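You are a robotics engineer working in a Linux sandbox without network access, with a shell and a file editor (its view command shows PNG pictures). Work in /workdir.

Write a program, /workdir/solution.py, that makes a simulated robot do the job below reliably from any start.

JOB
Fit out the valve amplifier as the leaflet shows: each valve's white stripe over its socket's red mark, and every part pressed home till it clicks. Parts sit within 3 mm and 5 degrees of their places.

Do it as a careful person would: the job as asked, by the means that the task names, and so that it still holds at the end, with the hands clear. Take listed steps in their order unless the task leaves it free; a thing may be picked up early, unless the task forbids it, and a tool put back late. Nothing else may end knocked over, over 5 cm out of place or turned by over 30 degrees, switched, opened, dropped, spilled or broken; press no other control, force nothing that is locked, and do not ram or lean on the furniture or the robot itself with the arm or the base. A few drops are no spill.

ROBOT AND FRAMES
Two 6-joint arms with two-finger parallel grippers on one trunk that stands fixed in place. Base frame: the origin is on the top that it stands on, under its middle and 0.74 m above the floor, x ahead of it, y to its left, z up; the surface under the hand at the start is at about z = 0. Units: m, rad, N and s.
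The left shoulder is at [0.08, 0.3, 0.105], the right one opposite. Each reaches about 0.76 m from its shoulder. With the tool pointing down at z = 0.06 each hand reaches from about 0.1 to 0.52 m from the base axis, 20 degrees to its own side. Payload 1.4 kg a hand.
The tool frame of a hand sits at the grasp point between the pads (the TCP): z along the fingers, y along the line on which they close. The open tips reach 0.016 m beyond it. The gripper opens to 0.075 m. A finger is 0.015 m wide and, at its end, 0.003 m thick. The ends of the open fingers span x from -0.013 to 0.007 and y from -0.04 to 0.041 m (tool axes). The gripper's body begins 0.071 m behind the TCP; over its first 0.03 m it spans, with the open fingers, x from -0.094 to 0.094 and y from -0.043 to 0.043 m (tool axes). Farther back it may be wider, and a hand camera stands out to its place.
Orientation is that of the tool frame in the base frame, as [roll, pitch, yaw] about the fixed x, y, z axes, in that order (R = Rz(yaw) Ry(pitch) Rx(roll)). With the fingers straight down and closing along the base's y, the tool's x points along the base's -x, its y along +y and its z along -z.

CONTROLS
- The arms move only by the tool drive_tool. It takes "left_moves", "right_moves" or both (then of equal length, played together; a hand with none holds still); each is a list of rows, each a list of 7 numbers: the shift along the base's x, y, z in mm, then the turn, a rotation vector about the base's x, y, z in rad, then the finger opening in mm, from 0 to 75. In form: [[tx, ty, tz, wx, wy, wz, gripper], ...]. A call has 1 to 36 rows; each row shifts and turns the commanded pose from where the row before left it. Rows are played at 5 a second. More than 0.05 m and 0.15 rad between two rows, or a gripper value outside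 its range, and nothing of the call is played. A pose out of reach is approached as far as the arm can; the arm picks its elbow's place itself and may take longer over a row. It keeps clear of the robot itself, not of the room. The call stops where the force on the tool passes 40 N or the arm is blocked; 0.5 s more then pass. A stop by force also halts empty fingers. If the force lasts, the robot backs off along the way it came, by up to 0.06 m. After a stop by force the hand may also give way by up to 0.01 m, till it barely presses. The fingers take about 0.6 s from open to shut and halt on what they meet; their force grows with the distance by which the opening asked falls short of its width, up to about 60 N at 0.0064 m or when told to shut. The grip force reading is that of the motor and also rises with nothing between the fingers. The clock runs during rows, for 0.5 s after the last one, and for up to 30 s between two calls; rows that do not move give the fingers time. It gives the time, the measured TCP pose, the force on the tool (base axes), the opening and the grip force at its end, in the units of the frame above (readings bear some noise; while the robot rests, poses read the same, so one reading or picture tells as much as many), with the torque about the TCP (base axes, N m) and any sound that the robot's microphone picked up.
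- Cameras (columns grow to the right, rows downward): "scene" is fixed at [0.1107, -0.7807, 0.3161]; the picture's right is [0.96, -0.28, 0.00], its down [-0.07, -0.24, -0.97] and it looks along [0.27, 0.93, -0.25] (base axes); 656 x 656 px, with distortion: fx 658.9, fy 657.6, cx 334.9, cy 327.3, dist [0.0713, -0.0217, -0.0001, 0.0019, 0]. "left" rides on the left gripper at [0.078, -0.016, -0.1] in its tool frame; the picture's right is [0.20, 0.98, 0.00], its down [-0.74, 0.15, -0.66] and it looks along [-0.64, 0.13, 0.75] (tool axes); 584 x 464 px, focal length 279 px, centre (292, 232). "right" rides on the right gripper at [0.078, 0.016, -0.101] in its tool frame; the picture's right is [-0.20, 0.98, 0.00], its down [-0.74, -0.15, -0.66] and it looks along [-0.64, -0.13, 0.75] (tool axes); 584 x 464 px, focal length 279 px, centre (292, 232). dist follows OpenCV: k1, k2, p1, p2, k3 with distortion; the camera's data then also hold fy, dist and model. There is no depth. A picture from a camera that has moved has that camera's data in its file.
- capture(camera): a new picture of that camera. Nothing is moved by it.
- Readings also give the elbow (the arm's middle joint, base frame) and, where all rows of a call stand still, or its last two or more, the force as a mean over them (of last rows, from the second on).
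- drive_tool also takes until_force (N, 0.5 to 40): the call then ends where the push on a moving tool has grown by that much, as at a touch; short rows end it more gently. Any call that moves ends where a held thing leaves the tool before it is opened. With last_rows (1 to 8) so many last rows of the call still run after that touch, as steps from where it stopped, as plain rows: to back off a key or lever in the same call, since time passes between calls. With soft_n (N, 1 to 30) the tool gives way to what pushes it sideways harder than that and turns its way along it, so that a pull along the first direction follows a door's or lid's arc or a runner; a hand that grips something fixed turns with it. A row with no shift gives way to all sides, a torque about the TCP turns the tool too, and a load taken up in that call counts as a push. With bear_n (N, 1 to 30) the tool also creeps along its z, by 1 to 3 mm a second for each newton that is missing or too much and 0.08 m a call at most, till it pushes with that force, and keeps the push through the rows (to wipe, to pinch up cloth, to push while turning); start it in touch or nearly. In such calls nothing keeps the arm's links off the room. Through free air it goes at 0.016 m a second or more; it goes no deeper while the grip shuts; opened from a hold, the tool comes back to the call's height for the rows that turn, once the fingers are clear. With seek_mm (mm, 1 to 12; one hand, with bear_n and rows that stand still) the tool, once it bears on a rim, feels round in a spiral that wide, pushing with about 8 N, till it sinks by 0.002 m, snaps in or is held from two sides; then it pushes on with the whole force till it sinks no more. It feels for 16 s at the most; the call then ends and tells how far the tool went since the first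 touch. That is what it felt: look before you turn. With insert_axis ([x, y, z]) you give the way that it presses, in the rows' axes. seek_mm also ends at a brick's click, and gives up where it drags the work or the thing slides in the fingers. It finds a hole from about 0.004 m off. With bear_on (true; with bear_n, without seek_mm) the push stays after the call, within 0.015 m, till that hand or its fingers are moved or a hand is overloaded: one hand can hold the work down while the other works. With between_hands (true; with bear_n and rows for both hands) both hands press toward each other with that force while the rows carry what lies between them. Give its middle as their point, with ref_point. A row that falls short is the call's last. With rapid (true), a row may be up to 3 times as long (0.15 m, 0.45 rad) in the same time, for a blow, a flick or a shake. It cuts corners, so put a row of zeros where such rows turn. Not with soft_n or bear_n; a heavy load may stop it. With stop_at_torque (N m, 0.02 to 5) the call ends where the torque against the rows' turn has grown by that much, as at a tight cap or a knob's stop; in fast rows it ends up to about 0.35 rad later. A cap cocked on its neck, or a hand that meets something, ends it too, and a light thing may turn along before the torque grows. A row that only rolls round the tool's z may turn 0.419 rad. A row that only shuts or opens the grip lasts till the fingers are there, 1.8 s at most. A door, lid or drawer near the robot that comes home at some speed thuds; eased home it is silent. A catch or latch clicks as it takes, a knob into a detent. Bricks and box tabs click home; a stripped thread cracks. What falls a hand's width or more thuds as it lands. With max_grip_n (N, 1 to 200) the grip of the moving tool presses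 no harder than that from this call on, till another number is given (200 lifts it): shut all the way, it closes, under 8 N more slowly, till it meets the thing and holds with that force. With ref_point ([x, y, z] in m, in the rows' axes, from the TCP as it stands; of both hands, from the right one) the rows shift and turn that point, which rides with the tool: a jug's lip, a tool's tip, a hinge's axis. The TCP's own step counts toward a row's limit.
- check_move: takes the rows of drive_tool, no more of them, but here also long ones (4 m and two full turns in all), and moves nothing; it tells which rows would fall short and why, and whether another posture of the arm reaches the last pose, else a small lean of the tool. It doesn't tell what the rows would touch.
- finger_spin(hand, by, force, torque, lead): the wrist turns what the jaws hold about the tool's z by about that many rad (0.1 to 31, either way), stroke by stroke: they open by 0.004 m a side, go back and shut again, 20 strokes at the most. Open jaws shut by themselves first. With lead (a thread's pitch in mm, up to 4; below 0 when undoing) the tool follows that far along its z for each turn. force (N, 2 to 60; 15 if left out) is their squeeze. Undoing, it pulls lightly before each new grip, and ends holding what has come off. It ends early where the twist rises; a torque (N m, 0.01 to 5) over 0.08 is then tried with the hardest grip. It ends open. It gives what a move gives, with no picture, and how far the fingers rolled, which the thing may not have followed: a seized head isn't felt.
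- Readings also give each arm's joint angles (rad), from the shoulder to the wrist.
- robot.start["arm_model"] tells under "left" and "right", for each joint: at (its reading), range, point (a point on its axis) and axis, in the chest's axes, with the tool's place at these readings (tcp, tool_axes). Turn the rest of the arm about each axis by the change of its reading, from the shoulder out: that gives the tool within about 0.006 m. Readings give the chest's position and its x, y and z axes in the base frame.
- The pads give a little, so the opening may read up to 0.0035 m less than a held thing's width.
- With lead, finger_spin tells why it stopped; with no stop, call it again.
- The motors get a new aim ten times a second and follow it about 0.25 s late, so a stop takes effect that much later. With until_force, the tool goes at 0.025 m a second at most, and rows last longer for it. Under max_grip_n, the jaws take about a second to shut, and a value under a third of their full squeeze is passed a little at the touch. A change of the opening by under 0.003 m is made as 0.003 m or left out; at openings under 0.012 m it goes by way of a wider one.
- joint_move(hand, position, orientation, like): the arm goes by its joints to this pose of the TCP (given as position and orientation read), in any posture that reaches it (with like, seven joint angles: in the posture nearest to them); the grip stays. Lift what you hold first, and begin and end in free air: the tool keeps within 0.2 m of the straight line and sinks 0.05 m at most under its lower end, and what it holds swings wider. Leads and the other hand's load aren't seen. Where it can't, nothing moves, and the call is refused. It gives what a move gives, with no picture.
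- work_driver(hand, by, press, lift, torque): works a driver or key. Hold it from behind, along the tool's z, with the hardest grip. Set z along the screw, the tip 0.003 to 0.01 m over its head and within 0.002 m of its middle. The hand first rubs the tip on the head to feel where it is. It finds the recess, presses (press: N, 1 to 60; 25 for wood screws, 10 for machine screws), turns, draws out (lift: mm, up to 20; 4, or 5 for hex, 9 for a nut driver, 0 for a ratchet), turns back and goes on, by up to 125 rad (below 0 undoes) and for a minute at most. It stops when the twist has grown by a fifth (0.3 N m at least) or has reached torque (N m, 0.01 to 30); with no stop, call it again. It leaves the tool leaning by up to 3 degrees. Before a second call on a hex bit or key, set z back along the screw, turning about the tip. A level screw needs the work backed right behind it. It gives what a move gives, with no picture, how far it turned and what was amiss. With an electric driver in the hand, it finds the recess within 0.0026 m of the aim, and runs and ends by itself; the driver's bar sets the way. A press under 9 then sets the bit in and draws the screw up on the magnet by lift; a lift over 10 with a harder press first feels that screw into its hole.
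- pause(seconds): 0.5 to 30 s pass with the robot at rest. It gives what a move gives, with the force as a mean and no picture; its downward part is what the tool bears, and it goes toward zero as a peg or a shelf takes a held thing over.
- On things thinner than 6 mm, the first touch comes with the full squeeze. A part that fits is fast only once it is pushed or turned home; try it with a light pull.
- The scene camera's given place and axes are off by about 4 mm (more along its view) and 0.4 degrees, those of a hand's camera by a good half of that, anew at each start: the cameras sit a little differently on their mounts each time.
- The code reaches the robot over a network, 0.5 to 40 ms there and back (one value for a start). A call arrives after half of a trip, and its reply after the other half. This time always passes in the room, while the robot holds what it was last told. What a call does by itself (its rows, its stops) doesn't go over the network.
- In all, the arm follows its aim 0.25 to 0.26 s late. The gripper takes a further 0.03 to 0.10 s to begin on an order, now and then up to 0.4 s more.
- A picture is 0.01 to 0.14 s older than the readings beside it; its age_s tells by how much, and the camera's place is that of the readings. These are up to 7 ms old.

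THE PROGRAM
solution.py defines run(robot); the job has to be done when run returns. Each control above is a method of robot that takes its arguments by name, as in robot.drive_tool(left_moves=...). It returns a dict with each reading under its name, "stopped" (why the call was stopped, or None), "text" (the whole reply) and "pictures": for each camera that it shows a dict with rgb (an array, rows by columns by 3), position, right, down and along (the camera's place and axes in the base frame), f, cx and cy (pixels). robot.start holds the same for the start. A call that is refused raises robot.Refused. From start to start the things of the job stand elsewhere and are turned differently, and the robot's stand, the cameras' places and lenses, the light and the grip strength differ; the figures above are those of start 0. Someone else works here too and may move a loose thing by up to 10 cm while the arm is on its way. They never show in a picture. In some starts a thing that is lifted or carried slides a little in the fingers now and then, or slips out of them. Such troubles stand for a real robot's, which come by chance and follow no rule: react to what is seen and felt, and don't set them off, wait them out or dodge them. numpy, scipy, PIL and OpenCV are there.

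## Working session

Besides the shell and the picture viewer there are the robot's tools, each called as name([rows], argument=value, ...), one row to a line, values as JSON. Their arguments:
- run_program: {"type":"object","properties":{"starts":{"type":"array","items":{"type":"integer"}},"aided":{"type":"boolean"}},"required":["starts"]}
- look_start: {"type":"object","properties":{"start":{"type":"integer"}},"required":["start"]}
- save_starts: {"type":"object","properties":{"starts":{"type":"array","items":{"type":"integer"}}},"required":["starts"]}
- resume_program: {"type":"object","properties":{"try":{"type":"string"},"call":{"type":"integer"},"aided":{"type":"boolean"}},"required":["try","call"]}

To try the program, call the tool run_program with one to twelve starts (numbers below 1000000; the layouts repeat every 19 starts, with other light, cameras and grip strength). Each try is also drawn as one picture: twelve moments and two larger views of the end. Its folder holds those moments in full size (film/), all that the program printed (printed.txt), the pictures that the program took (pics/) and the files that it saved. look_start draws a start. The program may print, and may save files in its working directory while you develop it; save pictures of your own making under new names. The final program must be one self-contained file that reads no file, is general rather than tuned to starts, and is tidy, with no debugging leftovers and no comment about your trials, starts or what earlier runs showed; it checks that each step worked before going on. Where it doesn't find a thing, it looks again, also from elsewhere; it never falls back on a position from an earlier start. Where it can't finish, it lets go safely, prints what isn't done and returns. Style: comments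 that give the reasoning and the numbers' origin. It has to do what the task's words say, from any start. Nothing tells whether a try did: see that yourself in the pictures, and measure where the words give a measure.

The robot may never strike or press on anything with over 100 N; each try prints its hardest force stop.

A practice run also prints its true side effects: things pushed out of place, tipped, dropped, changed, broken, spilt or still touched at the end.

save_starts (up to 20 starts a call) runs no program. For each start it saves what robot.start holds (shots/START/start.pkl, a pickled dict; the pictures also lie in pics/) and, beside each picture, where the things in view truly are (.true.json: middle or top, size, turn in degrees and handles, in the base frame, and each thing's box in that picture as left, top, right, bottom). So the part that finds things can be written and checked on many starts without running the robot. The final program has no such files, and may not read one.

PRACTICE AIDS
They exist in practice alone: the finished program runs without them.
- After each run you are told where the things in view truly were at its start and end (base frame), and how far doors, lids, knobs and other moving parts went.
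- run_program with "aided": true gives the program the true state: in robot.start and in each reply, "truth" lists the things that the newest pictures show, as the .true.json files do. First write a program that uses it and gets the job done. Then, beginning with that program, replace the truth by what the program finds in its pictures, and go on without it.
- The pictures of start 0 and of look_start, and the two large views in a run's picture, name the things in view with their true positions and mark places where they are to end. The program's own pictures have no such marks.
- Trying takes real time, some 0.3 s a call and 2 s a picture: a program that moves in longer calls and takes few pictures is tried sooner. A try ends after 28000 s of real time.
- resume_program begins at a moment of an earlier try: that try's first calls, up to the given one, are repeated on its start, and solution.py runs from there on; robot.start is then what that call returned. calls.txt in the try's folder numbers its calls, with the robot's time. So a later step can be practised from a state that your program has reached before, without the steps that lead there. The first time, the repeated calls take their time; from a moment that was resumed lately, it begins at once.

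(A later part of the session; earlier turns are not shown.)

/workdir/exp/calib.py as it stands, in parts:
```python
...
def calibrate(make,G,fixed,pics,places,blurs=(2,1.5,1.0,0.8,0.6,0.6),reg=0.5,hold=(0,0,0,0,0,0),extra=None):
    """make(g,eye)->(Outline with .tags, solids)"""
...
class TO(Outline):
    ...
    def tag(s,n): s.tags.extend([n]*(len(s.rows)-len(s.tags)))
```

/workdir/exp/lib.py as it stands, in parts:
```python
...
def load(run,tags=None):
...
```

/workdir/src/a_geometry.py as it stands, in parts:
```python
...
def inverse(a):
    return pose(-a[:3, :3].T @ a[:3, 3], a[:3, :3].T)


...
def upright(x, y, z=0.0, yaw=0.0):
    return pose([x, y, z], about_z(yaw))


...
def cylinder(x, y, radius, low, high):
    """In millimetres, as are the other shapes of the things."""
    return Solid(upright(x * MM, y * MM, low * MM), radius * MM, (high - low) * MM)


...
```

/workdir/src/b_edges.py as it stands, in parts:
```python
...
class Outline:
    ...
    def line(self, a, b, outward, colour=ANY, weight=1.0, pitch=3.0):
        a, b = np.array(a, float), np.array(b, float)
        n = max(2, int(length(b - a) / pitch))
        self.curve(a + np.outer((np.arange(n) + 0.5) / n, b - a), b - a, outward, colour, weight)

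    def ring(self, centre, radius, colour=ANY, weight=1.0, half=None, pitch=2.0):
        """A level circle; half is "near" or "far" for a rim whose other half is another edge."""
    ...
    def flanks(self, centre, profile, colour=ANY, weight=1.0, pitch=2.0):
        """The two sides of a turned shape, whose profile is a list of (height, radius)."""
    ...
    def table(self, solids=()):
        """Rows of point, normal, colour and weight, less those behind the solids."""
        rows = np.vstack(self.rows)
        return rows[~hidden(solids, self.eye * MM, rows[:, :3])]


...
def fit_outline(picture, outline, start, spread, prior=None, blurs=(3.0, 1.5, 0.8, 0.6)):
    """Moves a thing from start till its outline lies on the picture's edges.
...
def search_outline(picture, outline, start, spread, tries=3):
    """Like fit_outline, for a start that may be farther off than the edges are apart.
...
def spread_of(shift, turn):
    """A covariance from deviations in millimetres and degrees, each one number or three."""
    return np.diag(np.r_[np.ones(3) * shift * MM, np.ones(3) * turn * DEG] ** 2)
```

run_program(starts=[0,5,9,11], aided=true)

```text
start 0: the program ran to its end; ended at 102 s after 74 calls; force stops 0; side effects: none; picture: runs/007_start0/film.png
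truly, at the start (base frame, m): valve amplifier middle [0.295, 0.037, 0.048], turned -40.0 degrees; large valve middle [0.457, 0.292, 0.059], turned -93.0 degrees; large valve middle [0.387, 0.295, 0.059], turned -93.0 degrees; small valve middle [0.317, 0.298, 0.044], turned -93.0 degrees; shield can middle [0.366, -0.275, 0.047], turned -88.0 degrees; valve guard middle [0.521, -0.269, 0.062], turned -88.0 degrees; valve guard middle [0.439, -0.273, 0.062], turned -83.0 degrees; volume knob middle [0.182, -0.258, 0.01], turned -162.0 degrees; balance knob middle [0.242, 0.302, 0.014], turned -93.0 degrees; valve tray middle [0.352, 0.297, 0.01], turned -93.0 degrees; guard tray middle [0.411, -0.273, 0.007], turned -88.0 degrees; teal t-shirt middle [0.369, -0.532, 0.05], its own corners (two of the hem, then the upper outer ends) [[0.326, -0.63, 0.006], [0.345, -0.598, 0.005], [0.409, -0.628, 0.035], [0.394, -0.628, 0.008]], the middle of its top edge [0.391, -0.473, 0.083], 12% lying open; washing basket middle [0.375, -0.528, 0.035], turned 180.0 degrees; amplifier leaflet middle [0.62, 0.05, 0.133], turned -90.0 degrees
truly, at the end (base frame, m): valve amplifier middle [0.295, 0.037, 0.048], turned -40.0 degrees; large valve middle [0.457, 0.292, 0.059], turned -93.0 degrees; large valve middle [0.387, 0.295, 0.059], turned -93.0 degrees; small valve middle [0.317, 0.298, 0.044], turned -93.0 degrees; shield can middle [0.366, -0.275, 0.047], turned -88.0 degrees; valve guard middle [0.521, -0.269, 0.062], turned -88.0 degrees; valve guard middle [0.439, -0.272, 0.062], turned -83.0 degrees; volume knob middle [0.182, -0.258, 0.01], turned -162.0 degrees; balance knob middle [0.242, 0.302, 0.014], turned -93.0 degrees; valve tray middle [0.352, 0.297,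 0.01], turned -93.0 degrees; teal t-shirt middle [0.369, -0.532, 0.05], its own corners (two of the hem, then the upper outer ends) [[0.326, -0.63, 0.006], [0.345, -0.598, 0.005], [0.409, -0.628, 0.035], [0.394, -0.628, 0.008]], the middle of its top edge [0.391, -0.473, 0.083], 12% lying open; guard tray middle [0.411, -0.273, 0.007], turned -88.0 degrees; washing basket middle [0.375, -0.528, 0.035], turned 180.0 degrees
-0.19 -0.13] F [-1.2, -0.4, -2.1] stop None []
jgo right [ 0.28 -0.15  0.24] err mm [-2.9 -2.1  3.1] deg [-0.07  0.45 -0.11] F [-0.4, -0.6, -1.6] stop None []
jgo right [0.3099 0.0228 0.1646] err mm [ 1.2 -0.9 -1.6] deg [ 0.09 -0.07  0.71] F [-0.8, -1.4, -1.0] stop None []
cap right amp 0.7
jgo right [ 0.2665 -0.0303  0.196 ] err mm [ 1.2  2.1 -0.7] deg [-0.44 -0.01 -0.74] F [0.6, 0.9, 0.8] stop None []
cap right amp 0.5
jgo right [ 0.2775 -0.0833  0.2038] err mm [-1.2 -1.   0.8] deg [0.02 0.03 0.01] F [0.8, 0.5, 1.2] stop None []
cap right amp 0.5
jgo right [ 0.2151 -0.0186  0.2121] err mm [ 2.  -0.8  0.5] deg [ 0.3  -0.26  0.15] F [1.0, 1.9, 1.8] stop None []
cap right amp 0.8
jgo right [0.2328 0.0672 0.1528] err mm [-2.   1.9  0.9] deg [0.07 0.28 0.03] F [1.1, 4.7, 1.0] stop None []
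cap right amp 0.4
jgo right [ 0.3133 -0.0825  0.1605] err mm [-0.6 -1.2 -2.9] deg [-0.35  0.    0.08] F [-0.3, 0.1, 0.6] stop None []
cap right amp 0.8
jgo right [0.2935 0.0387 0.16  ] err mm [ 0.5 -0.3  0.2] deg [ 0.36 -0.24  0.06] F [-1.7, -4.7, -3.0] stop None []
cap right amp 0.4
jgo right [0.1609 0.0216 0.1716] err mm [ 0.2  1.3 -1.4] deg [-0.16  0.08  0.22] F [0.8, 0.8, 1.1] stop None []
cap right amp 0.7
jgo right [ 0.2614 -0.0048  0.135 ] err mm [-3.3 -0.4  1.3] deg [-0.14 -0.13 -0.27] F [1.7, 1.8, 0.4] stop None []
cap right amp 0.5
jgo right [ 0.213  -0.0109  0.173 ] err mm [ 2.  -1.4  0.5] deg [-0.07  0.29  0.22] F [0.9, 0.5, 1.0] stop None []
cap right amp 0.5
jgo right [0.2847 0.0193 0.1459] err mm [-1.6  0.4 -0.3] deg [-0.15 -0.57  0.19] F [-1.0, -1.2, -0.9] stop None []
cap right amp 0.7
jgo right [ 0.2246 -0.0016  0.1732] err mm [ 1.5  1.3 -2.4] deg [ 0.32  0.49 -0.35] F [0.4, 0.7, 0.1] stop None []
cap right amp 0.4
jgo right [ 0.2666 -0.0379  0.2002] err mm [-1.9  0.8  1.8] deg [ 0.17 -0.16 -0.06] F [-2.8, -2.2, -3.0] stop None []
cap right amp 0.5
jgo right [ 0.2721 -0.0276  0.2144] err mm [-1.   0.5 -2.2] deg [-0.51  0.32  0.07] F [-0.8, 0.1, -1.2] stop None []
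cap right amp 0.6
jgo right [ 0.2713 -0.0891  0.1651] err mm [2.7 0.6 2.7] deg [ 0.33 -0.02 -0.13] F [0.9, 1.9, 1.6] stop None []
cap right amp 0.4
jgo right [ 0.1897 -0.0005  0.1569] err mm [-1.4 -2.4  0.2] deg [ 0.03 -0.3   0.45] F [0.1, 0.4, 0.1] stop None []
cap right amp 0.5
jgo right [ 0.28 -0.15  0.24] err mm [ 0.1  2.4 -2. ] deg [-0.33 -0.11 -0.63] F [-0.2, 2.0, -1.6] stop None []
jgo right [ 0.28 -0.36  0.26] err mm [ 1.6 -0.8 -0.3] deg [-0.18 -0.02  0.39] F [-0.8, 0.5, -1.5] stop None []

start 5: the program ran to its end; ended at 97 s after 74 calls; force stops 0; side effects: none; picture: runs/007_start5/film.png
truly, at the start (base frame, m): valve amplifier middle [0.328, 0.073, 0.048], turned -179.0 degrees; large valve middle [0.463, 0.275, 0.059], turned -84.0 degrees; large valve middle [0.393, 0.268, 0.059], turned -84.0 degrees; small valve middle [0.324, 0.26, 0.044], turned -84.0 degrees; shield can middle [0.329, -0.287, 0.047], turned -90.0 degrees; valve guard middle [0.484, -0.287, 0.062], turned -90.0 degrees; valve guard middle [0.404, -0.287, 0.062], turned -90.0 degrees; volume knob middle [0.161, -0.301, 0.01], turned 9.0 degrees; balance knob middle [0.249, 0.252, 0.014], turned -84.0 degrees; valve tray middle [0.358, 0.264, 0.01], turned -84.0 degrees; guard tray middle [0.374, -0.287, 0.007], turned -90.0 degrees; teal t-shirt middle [0.369, -0.532, 0.05], its own corners (two of the hem, then the upper outer ends) [[0.326, -0.63, 0.006], [0.345, -0.598, 0.005], [0.409, -0.628, 0.035], [0.394, -0.628, 0.008]], the middle of its top edge [0.391, -0.473, 0.083], 12% lying open; washing basket middle [0.375, -0.528, 0.035], turned 180.0 degrees; amplifier leaflet middle [0.631, 0.014, 0.133], turned -90.0 degrees
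truly, at the end (base frame, m): valve amplifier middle [0.328, 0.073, 0.048], turned -179.0 degrees; large valve middle [0.463, 0.275, 0.059], turned -84.0 degrees; large valve middle [0.393, 0.268, 0.059], turned -84.0 degrees; small valve middle [0.324, 0.26, 0.044], turned -84.0 degrees; shield can middle [0.329, -0.287, 0.047], turned -90.0 degrees; valve guard middle [0.484, -0.287, 0.062], turned -90.0 degrees; valve guard middle [0.404, -0.287, 0.062], turned -90.0 degrees; volume knob middle [0.161, -0.301, 0.01], turned 9.0 degrees; balance knob middle [0.249, 0.252, 0.014], turned -84.0 degrees; valve tray middle [0.358, 0.264, 0.01], turned -84.0 degrees; teal t-shirt middle [0.369, -0.532, 0.05], its own corners (two of the hem, then the upper outer ends) [[0.326, -0.63, 0.006], [0.345, -0.598, 0.005], [0.409, -0.628, 0.035], [0.394, -0.628, 0.008]], the middle of its top edge [0.391, -0.473, 0.083], 12% lying open; guard tray middle [0.374, -0.287, 0.007], turned -90.0 degrees; washing basket middle [0.375, -0.528, 0.035], turned 180.0 degrees
-1.3 -0.4] deg [ 0.08  0.38 -0.28] F [1.3, -0.3, 0.8] stop None []
jgo right [ 0.28 -0.15  0.24] err mm [-1.2 -0.5  0.1] deg [-0.14  0.45 -0.37] F [1.2, 0.3, -0.4] stop None []
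jgo right [0.2615 0.0845 0.1936] err mm [-1.   0.1  1.3] deg [ 0.36 -0.3   0.42] F [0.0, -1.4, -0.6] stop None []
cap right amp 0.6
jgo right [ 0.3545 -0.0353  0.1528] err mm [ 2.4 -0.4 -3.3] deg [-0.71  0.07 -0.51] F [1.6, 0.6, -0.2] stop None []
cap right amp 0.7
jgo right [0.2215 0.0904 0.1952] err mm [-1.1 -0.4  0.3] deg [-0.27 -0.27  0.45] F [0.6, -1.3, -0.6] stop None []
cap right amp 0.7
jgo right [0.27   0.0376 0.1844] err mm [-0.   0.5 -2.2] deg [-0.3 -0.1 -0.3] F [1.2, 0.4, 0.6] stop None []
cap right amp 0.5
jgo right [ 0.2537 -0.0257  0.2068] err mm [1.6 1.5 1.8] deg [ 0.54 -0.18 -0.23] F [0.9, 1.0, 1.3] stop None []
cap right amp 0.4
jgo right [0.2339 0.0036 0.1384] err mm [-2.2 -2.3  0.8] deg [-0.2   0.4   0.83] F [-0.6, -0.7, -0.2] stop None []
cap right amp 0.7
jgo right [0.3016 0.0769 0.1556] err mm [1.  0.6 3.1] deg [ 0.1  -0.38 -0.  ] F [-1.9, -2.3, -2.2] stop None []
cap right amp 0.4
jgo right [ 0.2993 -0.0449  0.1431] err mm [ 0.2 -0.6 -3.9] deg [-0.36  0.44 -0.43] F [2.0, 3.5, 2.2] stop None []
cap right amp 0.5
jgo right [ 0.249  -0.0311  0.1799] err mm [-0.8 -1.4 -0.3] deg [ 0.09 -0.24  0.44] F [0.8, -0.2, -0.6] stop None []
cap right amp 0.7
jgo right [0.2519 0.0786 0.1615] err mm [0.2 1.  1.2] deg [-0.09  0.03 -0.07] F [0.0, -1.5, -1.6] stop None []
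cap right amp 0.5
jgo right [0.17   0.0018 0.1801] err mm [ 1.9  1.3 -2.7] deg [-0.02  0.26  0.24] F [0.1, 1.3, 0.5] stop None []
cap right amp 0.4
jgo right [0.3103 0.0781 0.1634] err mm [-3.4 -1.7  2.8] deg [ 0.38 -0.17 -0.45] F [-0.8, -1.9, -1.2] stop None []
cap right amp 0.6
jgo right [ 0.2977 -0.0537  0.1519] err mm [ 0.9 -0.2 -3.4] deg [-0.4 -0.3  0.2] F [1.3, 2.1, 1.4] stop None []
cap right amp 0.5
jgo right [0.3192 0.0425 0.1404] err mm [ 0.6 -2.4  1.2] deg [0.47 0.1  0.07] F [-0.2, -1.5, -0.7] stop None []
cap right amp 0.4
jgo right [0.2728 0.0259 0.1695] err mm [ 0.4  2.9 -1.2] deg [-0.18  0.27 -0.21] F [0.8, 1.3, 1.3] stop None []
cap right amp 0.7
jgo right [ 0.3055 -0.0668  0.1656] err mm [-1.   0.2 -1.1] deg [-0.01  0.18 -0.05] F [-1.1, 0.1, -0.3] stop None []
cap right amp 0.5
jgo right [ 0.28 -0.15  0.24] err mm [ 0.8 -1.   0.2] deg [ 0.11 -0.18  0.52] F [0.3, 1.3, -1.3] stop None []
jgo right [ 0.28 -0.36  0.26] err mm [ 0.1 -1.5  2.4] deg [-0.18  0.09 -0.14] F [0.2, 0.6, -1.1] stop None []

start 9: the program ran to its end; ended at 99 s after 74 calls; force stops 0; side effects: none; picture: runs/007_start9/film.png
truly, at the start (base frame, m): valve amplifier middle [0.374, 0.005, 0.048], turned 8.0 degrees; large valve middle [0.452, 0.305, 0.059], turned -94.0 degrees; large valve middle [0.382, 0.309, 0.059], turned -94.0 degrees; small valve middle [0.312, 0.314, 0.044], turned -94.0 degrees; shield can middle [0.316, -0.25, 0.047], turned -85.0 degrees; valve guard middle [0.471, -0.237, 0.062], turned -85.0 degrees; valve guard middle [0.387, -0.243, 0.062], turned -90.0 degrees; volume knob middle [0.251, -0.255, 0.014], turned -85.0 degrees; balance knob middle [0.237, 0.318, 0.014], turned -94.0 degrees; valve tray middle [0.347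, 0.312, 0.01], turned -94.0 degrees; guard tray middle [0.361, -0.246, 0.007], turned -85.0 degrees; teal t-shirt middle [0.369, -0.532, 0.05], its own corners (two of the hem, then the upper outer ends) [[0.326, -0.63, 0.006], [0.345, -0.598, 0.005], [0.409, -0.628, 0.035], [0.394, -0.628, 0.008]], the middle of its top edge [0.391, -0.473, 0.083], 12% lying open; washing basket middle [0.375, -0.528, 0.035], turned 180.0 degrees; amplifier leaflet middle [0.625, 0.03, 0.133], turned -90.0 degrees
truly, at the end (base frame, m): valve amplifier middle [0.374, 0.005, 0.048], turned 8.0 degrees; large valve middle [0.452, 0.305, 0.059], turned -94.0 degrees; large valve middle [0.382, 0.309, 0.059], turned -94.0 degrees; small valve middle [0.312, 0.314, 0.044], turned -94.0 degrees; shield can middle [0.316, -0.25, 0.047], turned -85.0 degrees; valve guard middle [0.471, -0.237, 0.062], turned -85.0 degrees; valve guard middle [0.387, -0.243, 0.062], turned -90.0 degrees; volume knob middle [0.251, -0.255, 0.014], turned -85.0 degrees; balance knob middle [0.237, 0.318, 0.014], turned -94.0 degrees; valve tray middle [0.347, 0.312, 0.01], turned -94.0 degrees; teal t-shirt middle [0.369, -0.532, 0.05], its own corners (two of the hem, then the upper outer ends) [[0.326, -0.63, 0.006], [0.345, -0.598, 0.005], [0.409, -0.628, 0.035], [0.394, -0.628, 0.008]], the middle of its top edge [0.391, -0.473, 0.083], 12% lying open; guard tray middle [0.361, -0.246, 0.007], turned -85.0 degrees; washing basket middle [0.375, -0.528, 0.035], turned 180.0 degrees
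1.7, 0.7, -2.5] stop None []
jgo right [ 0.28 -0.15  0.24] err mm [-0.3  0.7 -0.4] deg [-0.02  0.27  0.43] F [0.0, -0.9, -1.0] stop None []
jgo right [ 0.3946 -0.132   0.1909] err mm [-1.9 -0.2 -0.4] deg [-0.41  0.19 -0.32] F [-1.4, 0.7, -0.8] stop None []
cap right amp 0.6
jgo right [ 0.3797 -0.0199  0.1519] err mm [ 1.6 -0.9  2.4] deg [ 0.53 -0.21  0.42] F [3.5, 3.4, 2.2] stop None []
cap right amp 0.6
jgo right [ 0.3707 -0.0629  0.1368] err mm [ 0.6  2.8 -3.5] deg [-0.29 -0.27 -0.22] F [0.4, 1.0, 0.5] stop None []
cap right amp 0.5
jgo right [ 0.3176 -0.0224  0.1756] err mm [ 1.3 -2.   1.2] deg [ 0.08 -0.11 -0.12] F [-1.6, -1.7, -3.1] stop None []
cap right amp 0.7
jgo right [ 0.3793 -0.0385  0.1624] err mm [-2.   0.9  0.8] deg [ 0.07 -0.    0.04] F [-1.2, -0.7, -1.0] stop None []
cap right amp 0.4
jgo right [ 0.4077 -0.0847  0.1828] err mm [-0.1  1.4  2.2] deg [ 0.01 -0.39 -0.02] F [3.5, 0.9, 2.7] stop None []
cap right amp 0.4
jgo right [ 0.2794 -0.0336  0.2264] err mm [ 2.7 -1.1 -5.3] deg [-0.01  0.18  0.19] F [-0.2, -0.3, -1.0] stop None []
cap right amp 0.7
jgo right [0.3088 0.0276 0.2052] err mm [-1.3 -0.9  3.6] deg [ 0.54 -0.09 -0.08] F [-0.2, -0.3, -0.1] stop None []
cap right amp 0.4
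jgo right [ 0.3813 -0.1251  0.1756] err mm [ 0.4  0.5 -0.6] deg [-0.22 -0.15 -0.45] F [0.8, 1.6, 0.5] stop None []
cap right amp 0.7
jgo right [ 0.397  -0.0582  0.164 ] err mm [-1.8  0.1 -0.1] deg [ 0.33 -0.2   0.16] F [-5.9, -1.2, -3.6] stop None []
cap right amp 0.4
jgo right [0.2529 0.0234 0.1513] err mm [ 1.1 -0.   1. ] deg [0.08 0.15 0.09] F [-0.8, -1.5, -1.2] stop None []
cap right amp 0.8
jgo right [0.3011 0.0447 0.1537] err mm [ 1.5 -1.7  1.9] deg [-0.18 -0.55  0.13] F [-1.6, -1.3, -1.1] stop None []
cap right amp 0.4
jgo right [ 0.4026 -0.0146  0.1477] err mm [-2.2  0.8 -3.2] deg [-0.66  0.28 -0.08] F [2.1, 2.2, 0.7] stop None []
cap right amp 0.7
jgo right [0.3449 0.0375 0.1525] err mm [1.1 0.  2.1] deg [-0.3   0.13  0.37] F [-3.6, -6.9, -3.2] stop None []
cap right amp 0.5
jgo right [ 0.3882 -0.0828  0.1363] err mm [-0.4  0.4 -2.5] deg [-0.1   0.23 -0.25] F [2.2, 0.6, 0.9] stop None []
cap right amp 0.8
jgo right [ 0.3526 -0.0451  0.1521] err mm [ 0.6 -1.4  1.7] deg [ 0.17 -0.17  0.39] F [-0.7, -0.8, -1.3] stop None []
cap right amp 0.5
jgo right [ 0.28 -0.15  0.24] err mm [ 2.4  0.2 -1.3] deg [-0.07 -0.26 -0.38] F [0.1, -0.4, 1.8] stop None []
jgo right [ 0.28 -0.36  0.26] err mm [-0.8 -1.1 -1.9] deg [-0.08  0.38 -0.42] F [0.6, -0.1, -0.6] stop None []

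start 11: the program ran to its end; ended at 107 s after 74 calls; force stops 0; side effects: none; picture: runs/007_start11/film.png
truly, at the start (base frame, m): valve amplifier middle [0.284, -0.011, 0.048], turned -130.0 degrees; large valve middle [0.445, 0.267, 0.059], turned -93.0 degrees; large valve middle [0.375, 0.27, 0.059], turned -93.0 degrees; small valve middle [0.305, 0.274, 0.044], turned -93.0 degrees; shield can middle [0.325, -0.287, 0.047], turned -85.0 degrees; valve guard middle [0.48, -0.275, 0.062], turned -85.0 degrees; valve guard middle [0.4, -0.281, 0.062], turned -85.0 degrees; volume knob middle [0.263, -0.32, 0.014], turned -51.0 degrees; balance knob middle [0.23, 0.278, 0.014], turned -93.0 degrees; valve tray middle [0.34, 0.272, 0.01], turned -93.0 degrees; guard tray middle [0.37, -0.284, 0.007], turned -85.0 degrees; teal t-shirt middle [0.369, -0.532, 0.05], its own corners (two of the hem, then the upper outer ends) [[0.326, -0.63, 0.006], [0.345, -0.598, 0.005], [0.409, -0.628, 0.035], [0.394, -0.628, 0.008]], the middle of its top edge [0.391, -0.473, 0.083], 12% lying open; washing basket middle [0.375, -0.528, 0.035], turned 180.0 degrees; amplifier leaflet middle [0.608, 0.026, 0.133], turned -90.0 degrees
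truly, at the end (base frame, m): valve amplifier middle [0.284, -0.011, 0.048], turned -130.0 degrees; large valve middle [0.445, 0.267, 0.059], turned -93.0 degrees; large valve middle [0.375, 0.27, 0.059], turned -93.0 degrees; small valve middle [0.305, 0.274, 0.044], turned -93.0 degrees; shield can middle [0.325, -0.287, 0.047], turned -85.0 degrees; valve guard middle [0.48, -0.275, 0.062], turned -85.0 degrees; valve guard middle [0.4, -0.281, 0.062], turned -85.0 degrees; volume knob middle [0.263, -0.32, 0.014], turned -51.0 degrees; balance knob middle [0.23, 0.278, 0.014], turned -93.0 degrees; valve tray middle [0.34, 0.272, 0.01], turned -93.0 degrees; guard tray middle [0.37, -0.284, 0.007], turned -85.0 degrees; teal t-shirt middle [0.369, -0.532, 0.05], its own corners (two of the hem, then the upper outer ends) [[0.326, -0.63, 0.006], [0.345, -0.598, 0.005], [0.409, -0.628, 0.035], [0.394, -0.628, 0.008]], the middle of its top edge [0.391, -0.473, 0.083], 12% lying open; washing basket middle [0.375, -0.528, 0.035], turned 180.0 degrees
 0.4, -0.8] stop None []
jgo right [ 0.28 -0.15  0.24] err mm [-0.4 -1.5  1.2] deg [ 0.2  -0.06 -0.4 ] F [0.8, 0.5, 2.0] stop None []
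jgo right [ 0.2477 -0.0194  0.1502] err mm [-1.5 -2.7 -2.1] deg [-0.03  0.39  0.67] F [-0.6, -1.2, -1.2] stop None []
cap right amp 0.7
jgo right [ 0.3167 -0.0464  0.1754] err mm [1.1 1.1 0.8] deg [ 0.35 -0.16 -0.36] F [-2.0, -0.9, -2.1] stop None []
cap right amp 0.5
jgo right [ 0.2847 -0.0236  0.1415] err mm [-0.2 -0.   0.2] deg [-0.    0.06  0.06] F [-0.2, -1.2, -0.7] stop None []
cap right amp 0.7
jgo right [ 0.2743 -0.0032  0.1359] err mm [ 1.4  0.5 -1.1] deg [ 0.06  0.26 -0.17] F [1.5, 3.8, 1.3] stop None []
cap right amp 0.5
jgo right [ 0.1903 -0.0409  0.1845] err mm [ 0.2 -1.1 -1.6] deg [-0.41 -0.36  0.06] F [0.4, 0.6, -0.7] stop None []
cap right amp 0.4
jgo right [ 0.2319 -0.0658  0.2296] err mm [-1.1  1.5 -0.3] deg [ 0.26  0.16 -0.32] F [-0.3, 0.3, 0.3] stop None []
cap right amp 0.7
jgo right [ 0.257  -0.1418  0.1465] err mm [0.7 0.7 3.3] deg [0.04 0.33 0.24] F [0.3, 0.6, 0.1] stop None []
cap right amp 0.5
jgo right [ 0.2229 -0.0612  0.1889] err mm [-1.8 -1.9 -1.6] deg [ 0.27 -0.22  0.27] F [-0.2, -0.2, -0.9] stop None []
cap right amp 0.7
jgo right [ 0.2337 -0.059   0.1365] err mm [0.7 1.2 1.6] deg [-0.37 -0.35 -0.26] F [0.9, 3.5, 2.0] stop None []
cap right amp 0.5
jgo right [ 0.2816 -0.016   0.1627] err mm [-1.1 -0.4  0.5] deg [ 0.54 -0.11  0.33] F [-1.5, -1.9, -1.7] stop None []
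cap right amp 0.4
jgo right [ 0.2743 -0.0711  0.1409] err mm [ 1.9  0.8 -1.6] deg [-0.38 -0.2  -0.3 ] F [0.5, 0.2, 0.1] stop None []
cap right amp 0.7
jgo right [ 0.2037 -0.1061  0.2053] err mm [ 0.5 -0.3  1. ] deg [ 0.12 -0.05  0.41] F [1.4, -0.4, -0.2] stop None []
cap right amp 0.4
jgo right [ 0.1813 -0.0162  0.2176] err mm [-1.8 -1.  -0.9] deg [ 0.35 -0.16 -0.12] F [-0.5, -1.2, -1.1] stop None []
cap right amp 0.7
jgo right [ 0.2963 -0.0103  0.1407] err mm [ 0.3 -1.4  1.5] deg [ 0.12 -0.49 -0.51] F [-0.2, -0.6, -1.6] stop None []
cap right amp 0.5
jgo right [ 0.2697 -0.0063  0.1505] err mm [ 1.6  1.2 -2.4] deg [-0.27  0.03  0.4 ] F [0.1, -0.6, -0.8] stop None []
cap right amp 0.7
jgo right [ 0.3024 -0.0038  0.1466] err mm [-0.5  0.4  2.2] deg [ 0.34  0.01 -0.26] F [-0.8, -1.1, -0.8] stop None []
cap right amp 0.5
jgo right [ 0.28 -0.15  0.24] err mm [-1.1  0.1 -2.9] deg [-0.35  0.17  0.25] F [0.8, 0.8, 1.6] stop None []
jgo right [ 0.28 -0.36  0.26] err mm [ 1.  -0.7  0.6] deg [ 0.03 -0.31  0.22] F [-0.2, 0.2, -0.8] stop None []
```

```bash
cd /workdir; cat > exp/cal_amp2.py <<'EOF'
from calib import *
G=dict(sp=68,sy0=-4.,deck=47.5,top=63.5,R=20.9,r=15.9,Rt=20.5,rt=15.5,a1=5.4,a2=6.2,y1=-6.05,y2=6.05,b1=4.59,b2=5.27,c1=-4.73,c2=5.14,h1=1.44,h2=2.04,m0=-17.4,n0=-13.3,mw=1.15,
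 cin=102.9,cout=114.6,ctop=47.,df=-83.,db=82.6,sx=36.,sy=-56.,sr=2.1,st=62.7,capy=59.8,capr=13.4,capt=89.,
 tx0=23.2,tx1=86.4,ty0=43.1,ty1=78.8,tt=96.,lb0=-80.7,lb1=-54.7,lv0=58.6,lv1=84.1,ly0=-67.6,ly1=-63.6,floor=0.,cout2=115.,nr=5.5,nz=49.5)
def amp(g,eye,i=0):
    globals().update(g); o=TO(eye); tag=o.tag
    for x,rad,rtop,holes,mk,ml in [(-sp,R,Rt,(a1,a2,y1,y2),m0,2.5),(0,r,rt,(b1,b2,c1,c2),n0,1.5),(sp,R,Rt,(a1,a2,y1,y2),m0,2.5)]:
        o.ring(np.array([x,sy0,top]),rtop,LIGHT,half='far'); tag('sock_far')
        o.ring(np.array([x,sy0,deck]),rad,LIGHT,half='near'); tag('sock_foot')
        o.flanks((x,sy0),[(deck,rad),(top-1,rad)],LIGHT); tag('sock_flank')
        for s in (-1,1):
            o.ring(np.array([x+s*holes[0],sy0+holes[2],top]),h1,DARK,0.6); o.ring(np.array([x+s*holes[1],sy0+holes[3],top]),h2,DARK,0.6); tag('holes')
            o.line([x+s*mw,sy0+mk-ml,top],[x+s*mw,sy0+mk+ml,top],[s,0,0],DARK,pitch=1.5); tag('mark')
    for s in (-1,1):
        o.line([s*cin,-80,ctop],[s*cin,80,ctop],[-s,0,0],RED); tag('cheek_in')
        if s*o.eye[0]<cout: o.line([s*cout,-80,ctop],[s*cout,80,ctop],[s,0,0],RED); tag('cheek_out')
        else: o.line([s*cout2,-80,floor],[s*cout2,80,floor],[s,0,0],RED); tag('cheek_foot')
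        o.ring(np.array([s*sx,sy,st]),sr,ANY,0.5); tag('shaft')
        if o.eye[1]<ty1: o.line([s*(tx0+4),ty1,tt],[s*(tx1-4),ty1,tt],[0,1,0],DARK); tag('t_back')
        if o.eye[1]>ty0: o.line([s*(tx0+4),ty0,tt],[s*(tx1-4),ty0,tt],[0,-1,0],DARK); tag('t_front')
        if s*o.eye[0]<tx1: o.line([s*tx1,ty0+4,tt],[s*tx1,ty1-4,tt],[s,0,0],DARK); tag('t_out')
        if s*o.eye[0]>tx0: o.line([s*tx0,ty0+4,tt],[s*tx0,ty1-4,tt],[-s,0,0],DARK); tag('t_in')
    o.line([-100,df,deck],[100,df,deck],[0,-1,0],DARK); tag('deck_f' if o.eye[1]>df else 'deck_f_near')
    if o.eye[1]<db: o.line([-100,db,deck],[100,db,deck],[0,1,0],DARK); tag('deck_b')
    else: o.line([-100,db,floor],[100,db,floor],[0,1,0],DARK); tag('back_foot')
    if o.eye[1]<df: o.line([-100,df,floor],[100,df,floor],[0,-1,0],DARK); tag('front_foot')
    o.ring(np.array([0,capy,capt]),capr,BLUE,half='far'); tag('cap_far'); o.ring(np.array([0,capy,deck]),capr,BLUE,half='near'); tag('cap_foot'); o.flanks((0,capy),[(deck,capr),(capt,capr)],BLUE); tag('cap_fl')
    for x0,x1 in ((lb0,lb1),(lv0,lv1)):
        o.line([x0,ly0,deck],[x1,ly0,deck],[0,-1,0],LIGHT); o.line([x0,ly1,deck],[x1,ly1,deck],[0,1,0],LIGHT); tag('label')
        o.line([x0,ly0+1,deck],[x0,ly1-1,deck],[-1,0,0],LIGHT); o.line([x1,ly0+1,deck],[x1,ly1-1,deck],[1,0,0],LIGHT); tag('label_end')
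    sol=[cylinder(-sp,sy0,R-.6,deck,top),cylinder(sp,sy0,R-.6,deck,top),cylinder(0,sy0,r-.6,deck,top),cylinder(0,capy,capr-.3,deck,capt),box(0,0,114,82,1,deck-1)]+[box(s*(tx0+tx1)/2,(ty0+ty1)/2,(tx1-tx0)/2,(ty1-ty0)/2,deck,tt) for s in (-1,1)]
    return o,sol
if __name__=='__main__':
    def ol(eye):
        o,s=amp(G,eye); return o.table(s)
    pics=[];places=[];meta=[]
    for run in ('007_start0','007_start5','007_start9','007_start11'):
        for p in load(run,['amp']):
            t=[t for t in p.truth if t['name']=='valve amplifier'][0]; A=upright(*t['centre'][:2],0,t['yaw']*DEG)
            st=inverse(p.read)@A
            # prior: the tool is off about its own point
            c=inverse(A)@p.tool; Ad=np.eye(6); Ad[:3,3:]=np.cross(np.eye(3),c[:3,3])
            f=search_outline(p,ol,st,Ad@spread_of(6,2.5)@Ad.T,tries=6)
            meta.append((run,p.cam,f.share,f.found,A,p.last,p.tool,p.mount)); pics.append(p); places.append(f.place)
    print(np.round([m[2] for m in meta],2))
    ok=[i for i,m in enumerate(meta) if m[2]>0.65]
    G2,pl=calibrate(amp,G,['sp','sy0','top','m0','n0','nr','nz'],[pics[i] for i in ok[::2]],[places[i] for i in ok[::2]],blurs=(1.5,1,0.7))
    G.update(G2)
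    out=[]
    for i in ok:
        f=fit_outline(pics[i],ol,places[i],spread_of(20,10),blurs=(1,0.7,0.6)); out.append((*meta[i],f.place,f.spread))
    pickle.dump(out,open('tmp/armerr.pkl','wb'))
EOF
time python3 exp/cal_amp2.py
```

```text
[0.76 0.78 0.81 0.81 0.79 0.83 0.81 0.65 0.86 0.69 0.73 0.77 0.76 0.82 0.86 0.77 0.8  0.8  0.76 0.76 0.78 0.73 0.81 0.7  0.77 0.76 0.74 0.73 0.78 0.81 0.7  0.68 0.19 0.31 0.81 0.76 0.77 0.79 0.69
 0.74 0.16 0.6  0.77 0.79 0.83 0.82 0.77 0.21 0.81 0.63 0.8  0.69 0.71 0.61 0.79 0.61 0.67 0.77 0.65 0.73 0.66 0.73 0.72 0.64 0.16 0.74 0.27 0.77 0.77 0.58 0.63 0.28 0.12 0.74 0.74 0.69 0.67 0.76
 0.25 0.79 0.81 0.81 0.75 0.77 0.78 0.83 0.8  0.75 0.79 0.8  0.63 0.69 0.8  0.68 0.77 0.77 0.76 0.74 0.82 0.84 0.82 0.73 0.76 0.83 0.75 0.81 0.86 0.69 0.82 0.74 0.74 0.82 0.75 0.77 0.78 0.72 0.64
 0.77 0.63 0.74 0.73 0.77 0.64 0.75 0.67 0.69 0.78 0.73]
{'sp': 68.0, 'sy0': -4.0, 'deck': 47.49, 'top': 63.5, 'R': 20.89, 'r': 15.86, 'Rt': 20.44, 'rt': 15.48, 'a1': 5.4, 'a2': 6.19, 'y1': -5.54, 'y2': 6.06, 'b1': 4.59, 'b2': 5.26, 'c1': -4.7, 'c2': 5.16, 'h1': 1.43, 'h2': 1.93, 'm0': -17.4, 'n0': -13.3, 'mw': 1.16, 'cin': 103.16, 'cout': 114.39, 'ctop': 46.87, 'df': -82.89, 'db': 82.27, 'sx': 35.93, 'sy': -55.91, 'sr': 2.13, 'st': 62.48, 'capy': 59.98, 'capr': 13.57, 'capt': 88.69, 'tx0': 23.29, 'tx1': 86.83, 'ty0': 41.34, 'ty1': 79.1, 'tt': 95.5, 'lb0': -80.36, 'lb1': -54.0, 'lv0': 58.15, 'lv1': 83.79, 'ly0': -68.01, 'ly1': -63.63, 'floor': 1.94, 'cout2': 113.02, 'nr': 5.5, 'nz': 49.5}
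   sock_far 4891 found 1.00 -0.01 0.23
   sock_foot 4005 found 0.81 0.03 0.24
   sock_flank 2142 found 0.87 -0.05 0.39
   holes 6190 found 1.00 0.02 0.23
   mark 828 found 0.98 0.05 0.25
   cheek_in 3429 found 0.98 -0.05 0.28
   shaft 996 found 0.98 0.03 0.35
   t_back 1359 found 0.93 0.05 0.32
   t_front 423 found 0.86 -0.04 0.49
   t_in 396 found 0.76 -0.01 0.47
   cheek_out 3099 found 0.95 -0.04 0.23
   t_out 508 found 0.93 -0.01 0.40
   deck_f 1573 found 0.93 -0.27 0.28
   deck_b 329 found 0.95 0.14 0.52
   cap_far 1118 found 1.00 -0.04 0.37
   cap_fl 1582 found 0.80 0.02 0.57
   label 1404 found 0.99 0.03 0.53
   label_end 348 found 0.99 0.06 0.52
   back_foot 299 found 0.89 -0.27 0.48
   cap_foot 628 found 0.87 -0.12 0.36
   deck_f_near 1181 found 0.99 0.18 0.25
   front_foot 723 found 0.31 0.04 0.53
real	1m32.252s
user	2m17.231s
sys	0m1.286s
```

```bash
cd /workdir; ls; ls src exp tmp runs; wc -l src/*.py exp/*.py
```

```text
exp
pics
runs
shots
solution.py
src
start0
tmp
exp:
ba.py
base.py
cal_amp.py
cal_amp2.py
cal_parts.py
cal_parts2.py
calib.py
kin.py
lib.py
mont.py
ortho.py
t1.py

runs:
002_start4
003_start7
004_start6
005_start9
006_start0
007_start0
007_start11
007_start5
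007_start9

src:
a_geometry.py
b_edges.py
c_hand.py

tmp:
a.png
amp_views.pkl
armerr.pkl
b.png
m0.png
m1.png
m2.png
  128 src/a_geometry.py
  231 src/b_edges.py
   28 src/c_hand.py
   76 exp/ba.py
   82 exp/base.py
   67 exp/cal_amp.py
   52 exp/cal_amp2.py
   38 exp/cal_parts.py
   58 exp/cal_parts2.py
   35 exp/calib.py
   28 exp/kin.py
   31 exp/lib.py
   15 exp/mont.py
   17 exp/ortho.py
   26 exp/t1.py
  912 total
```

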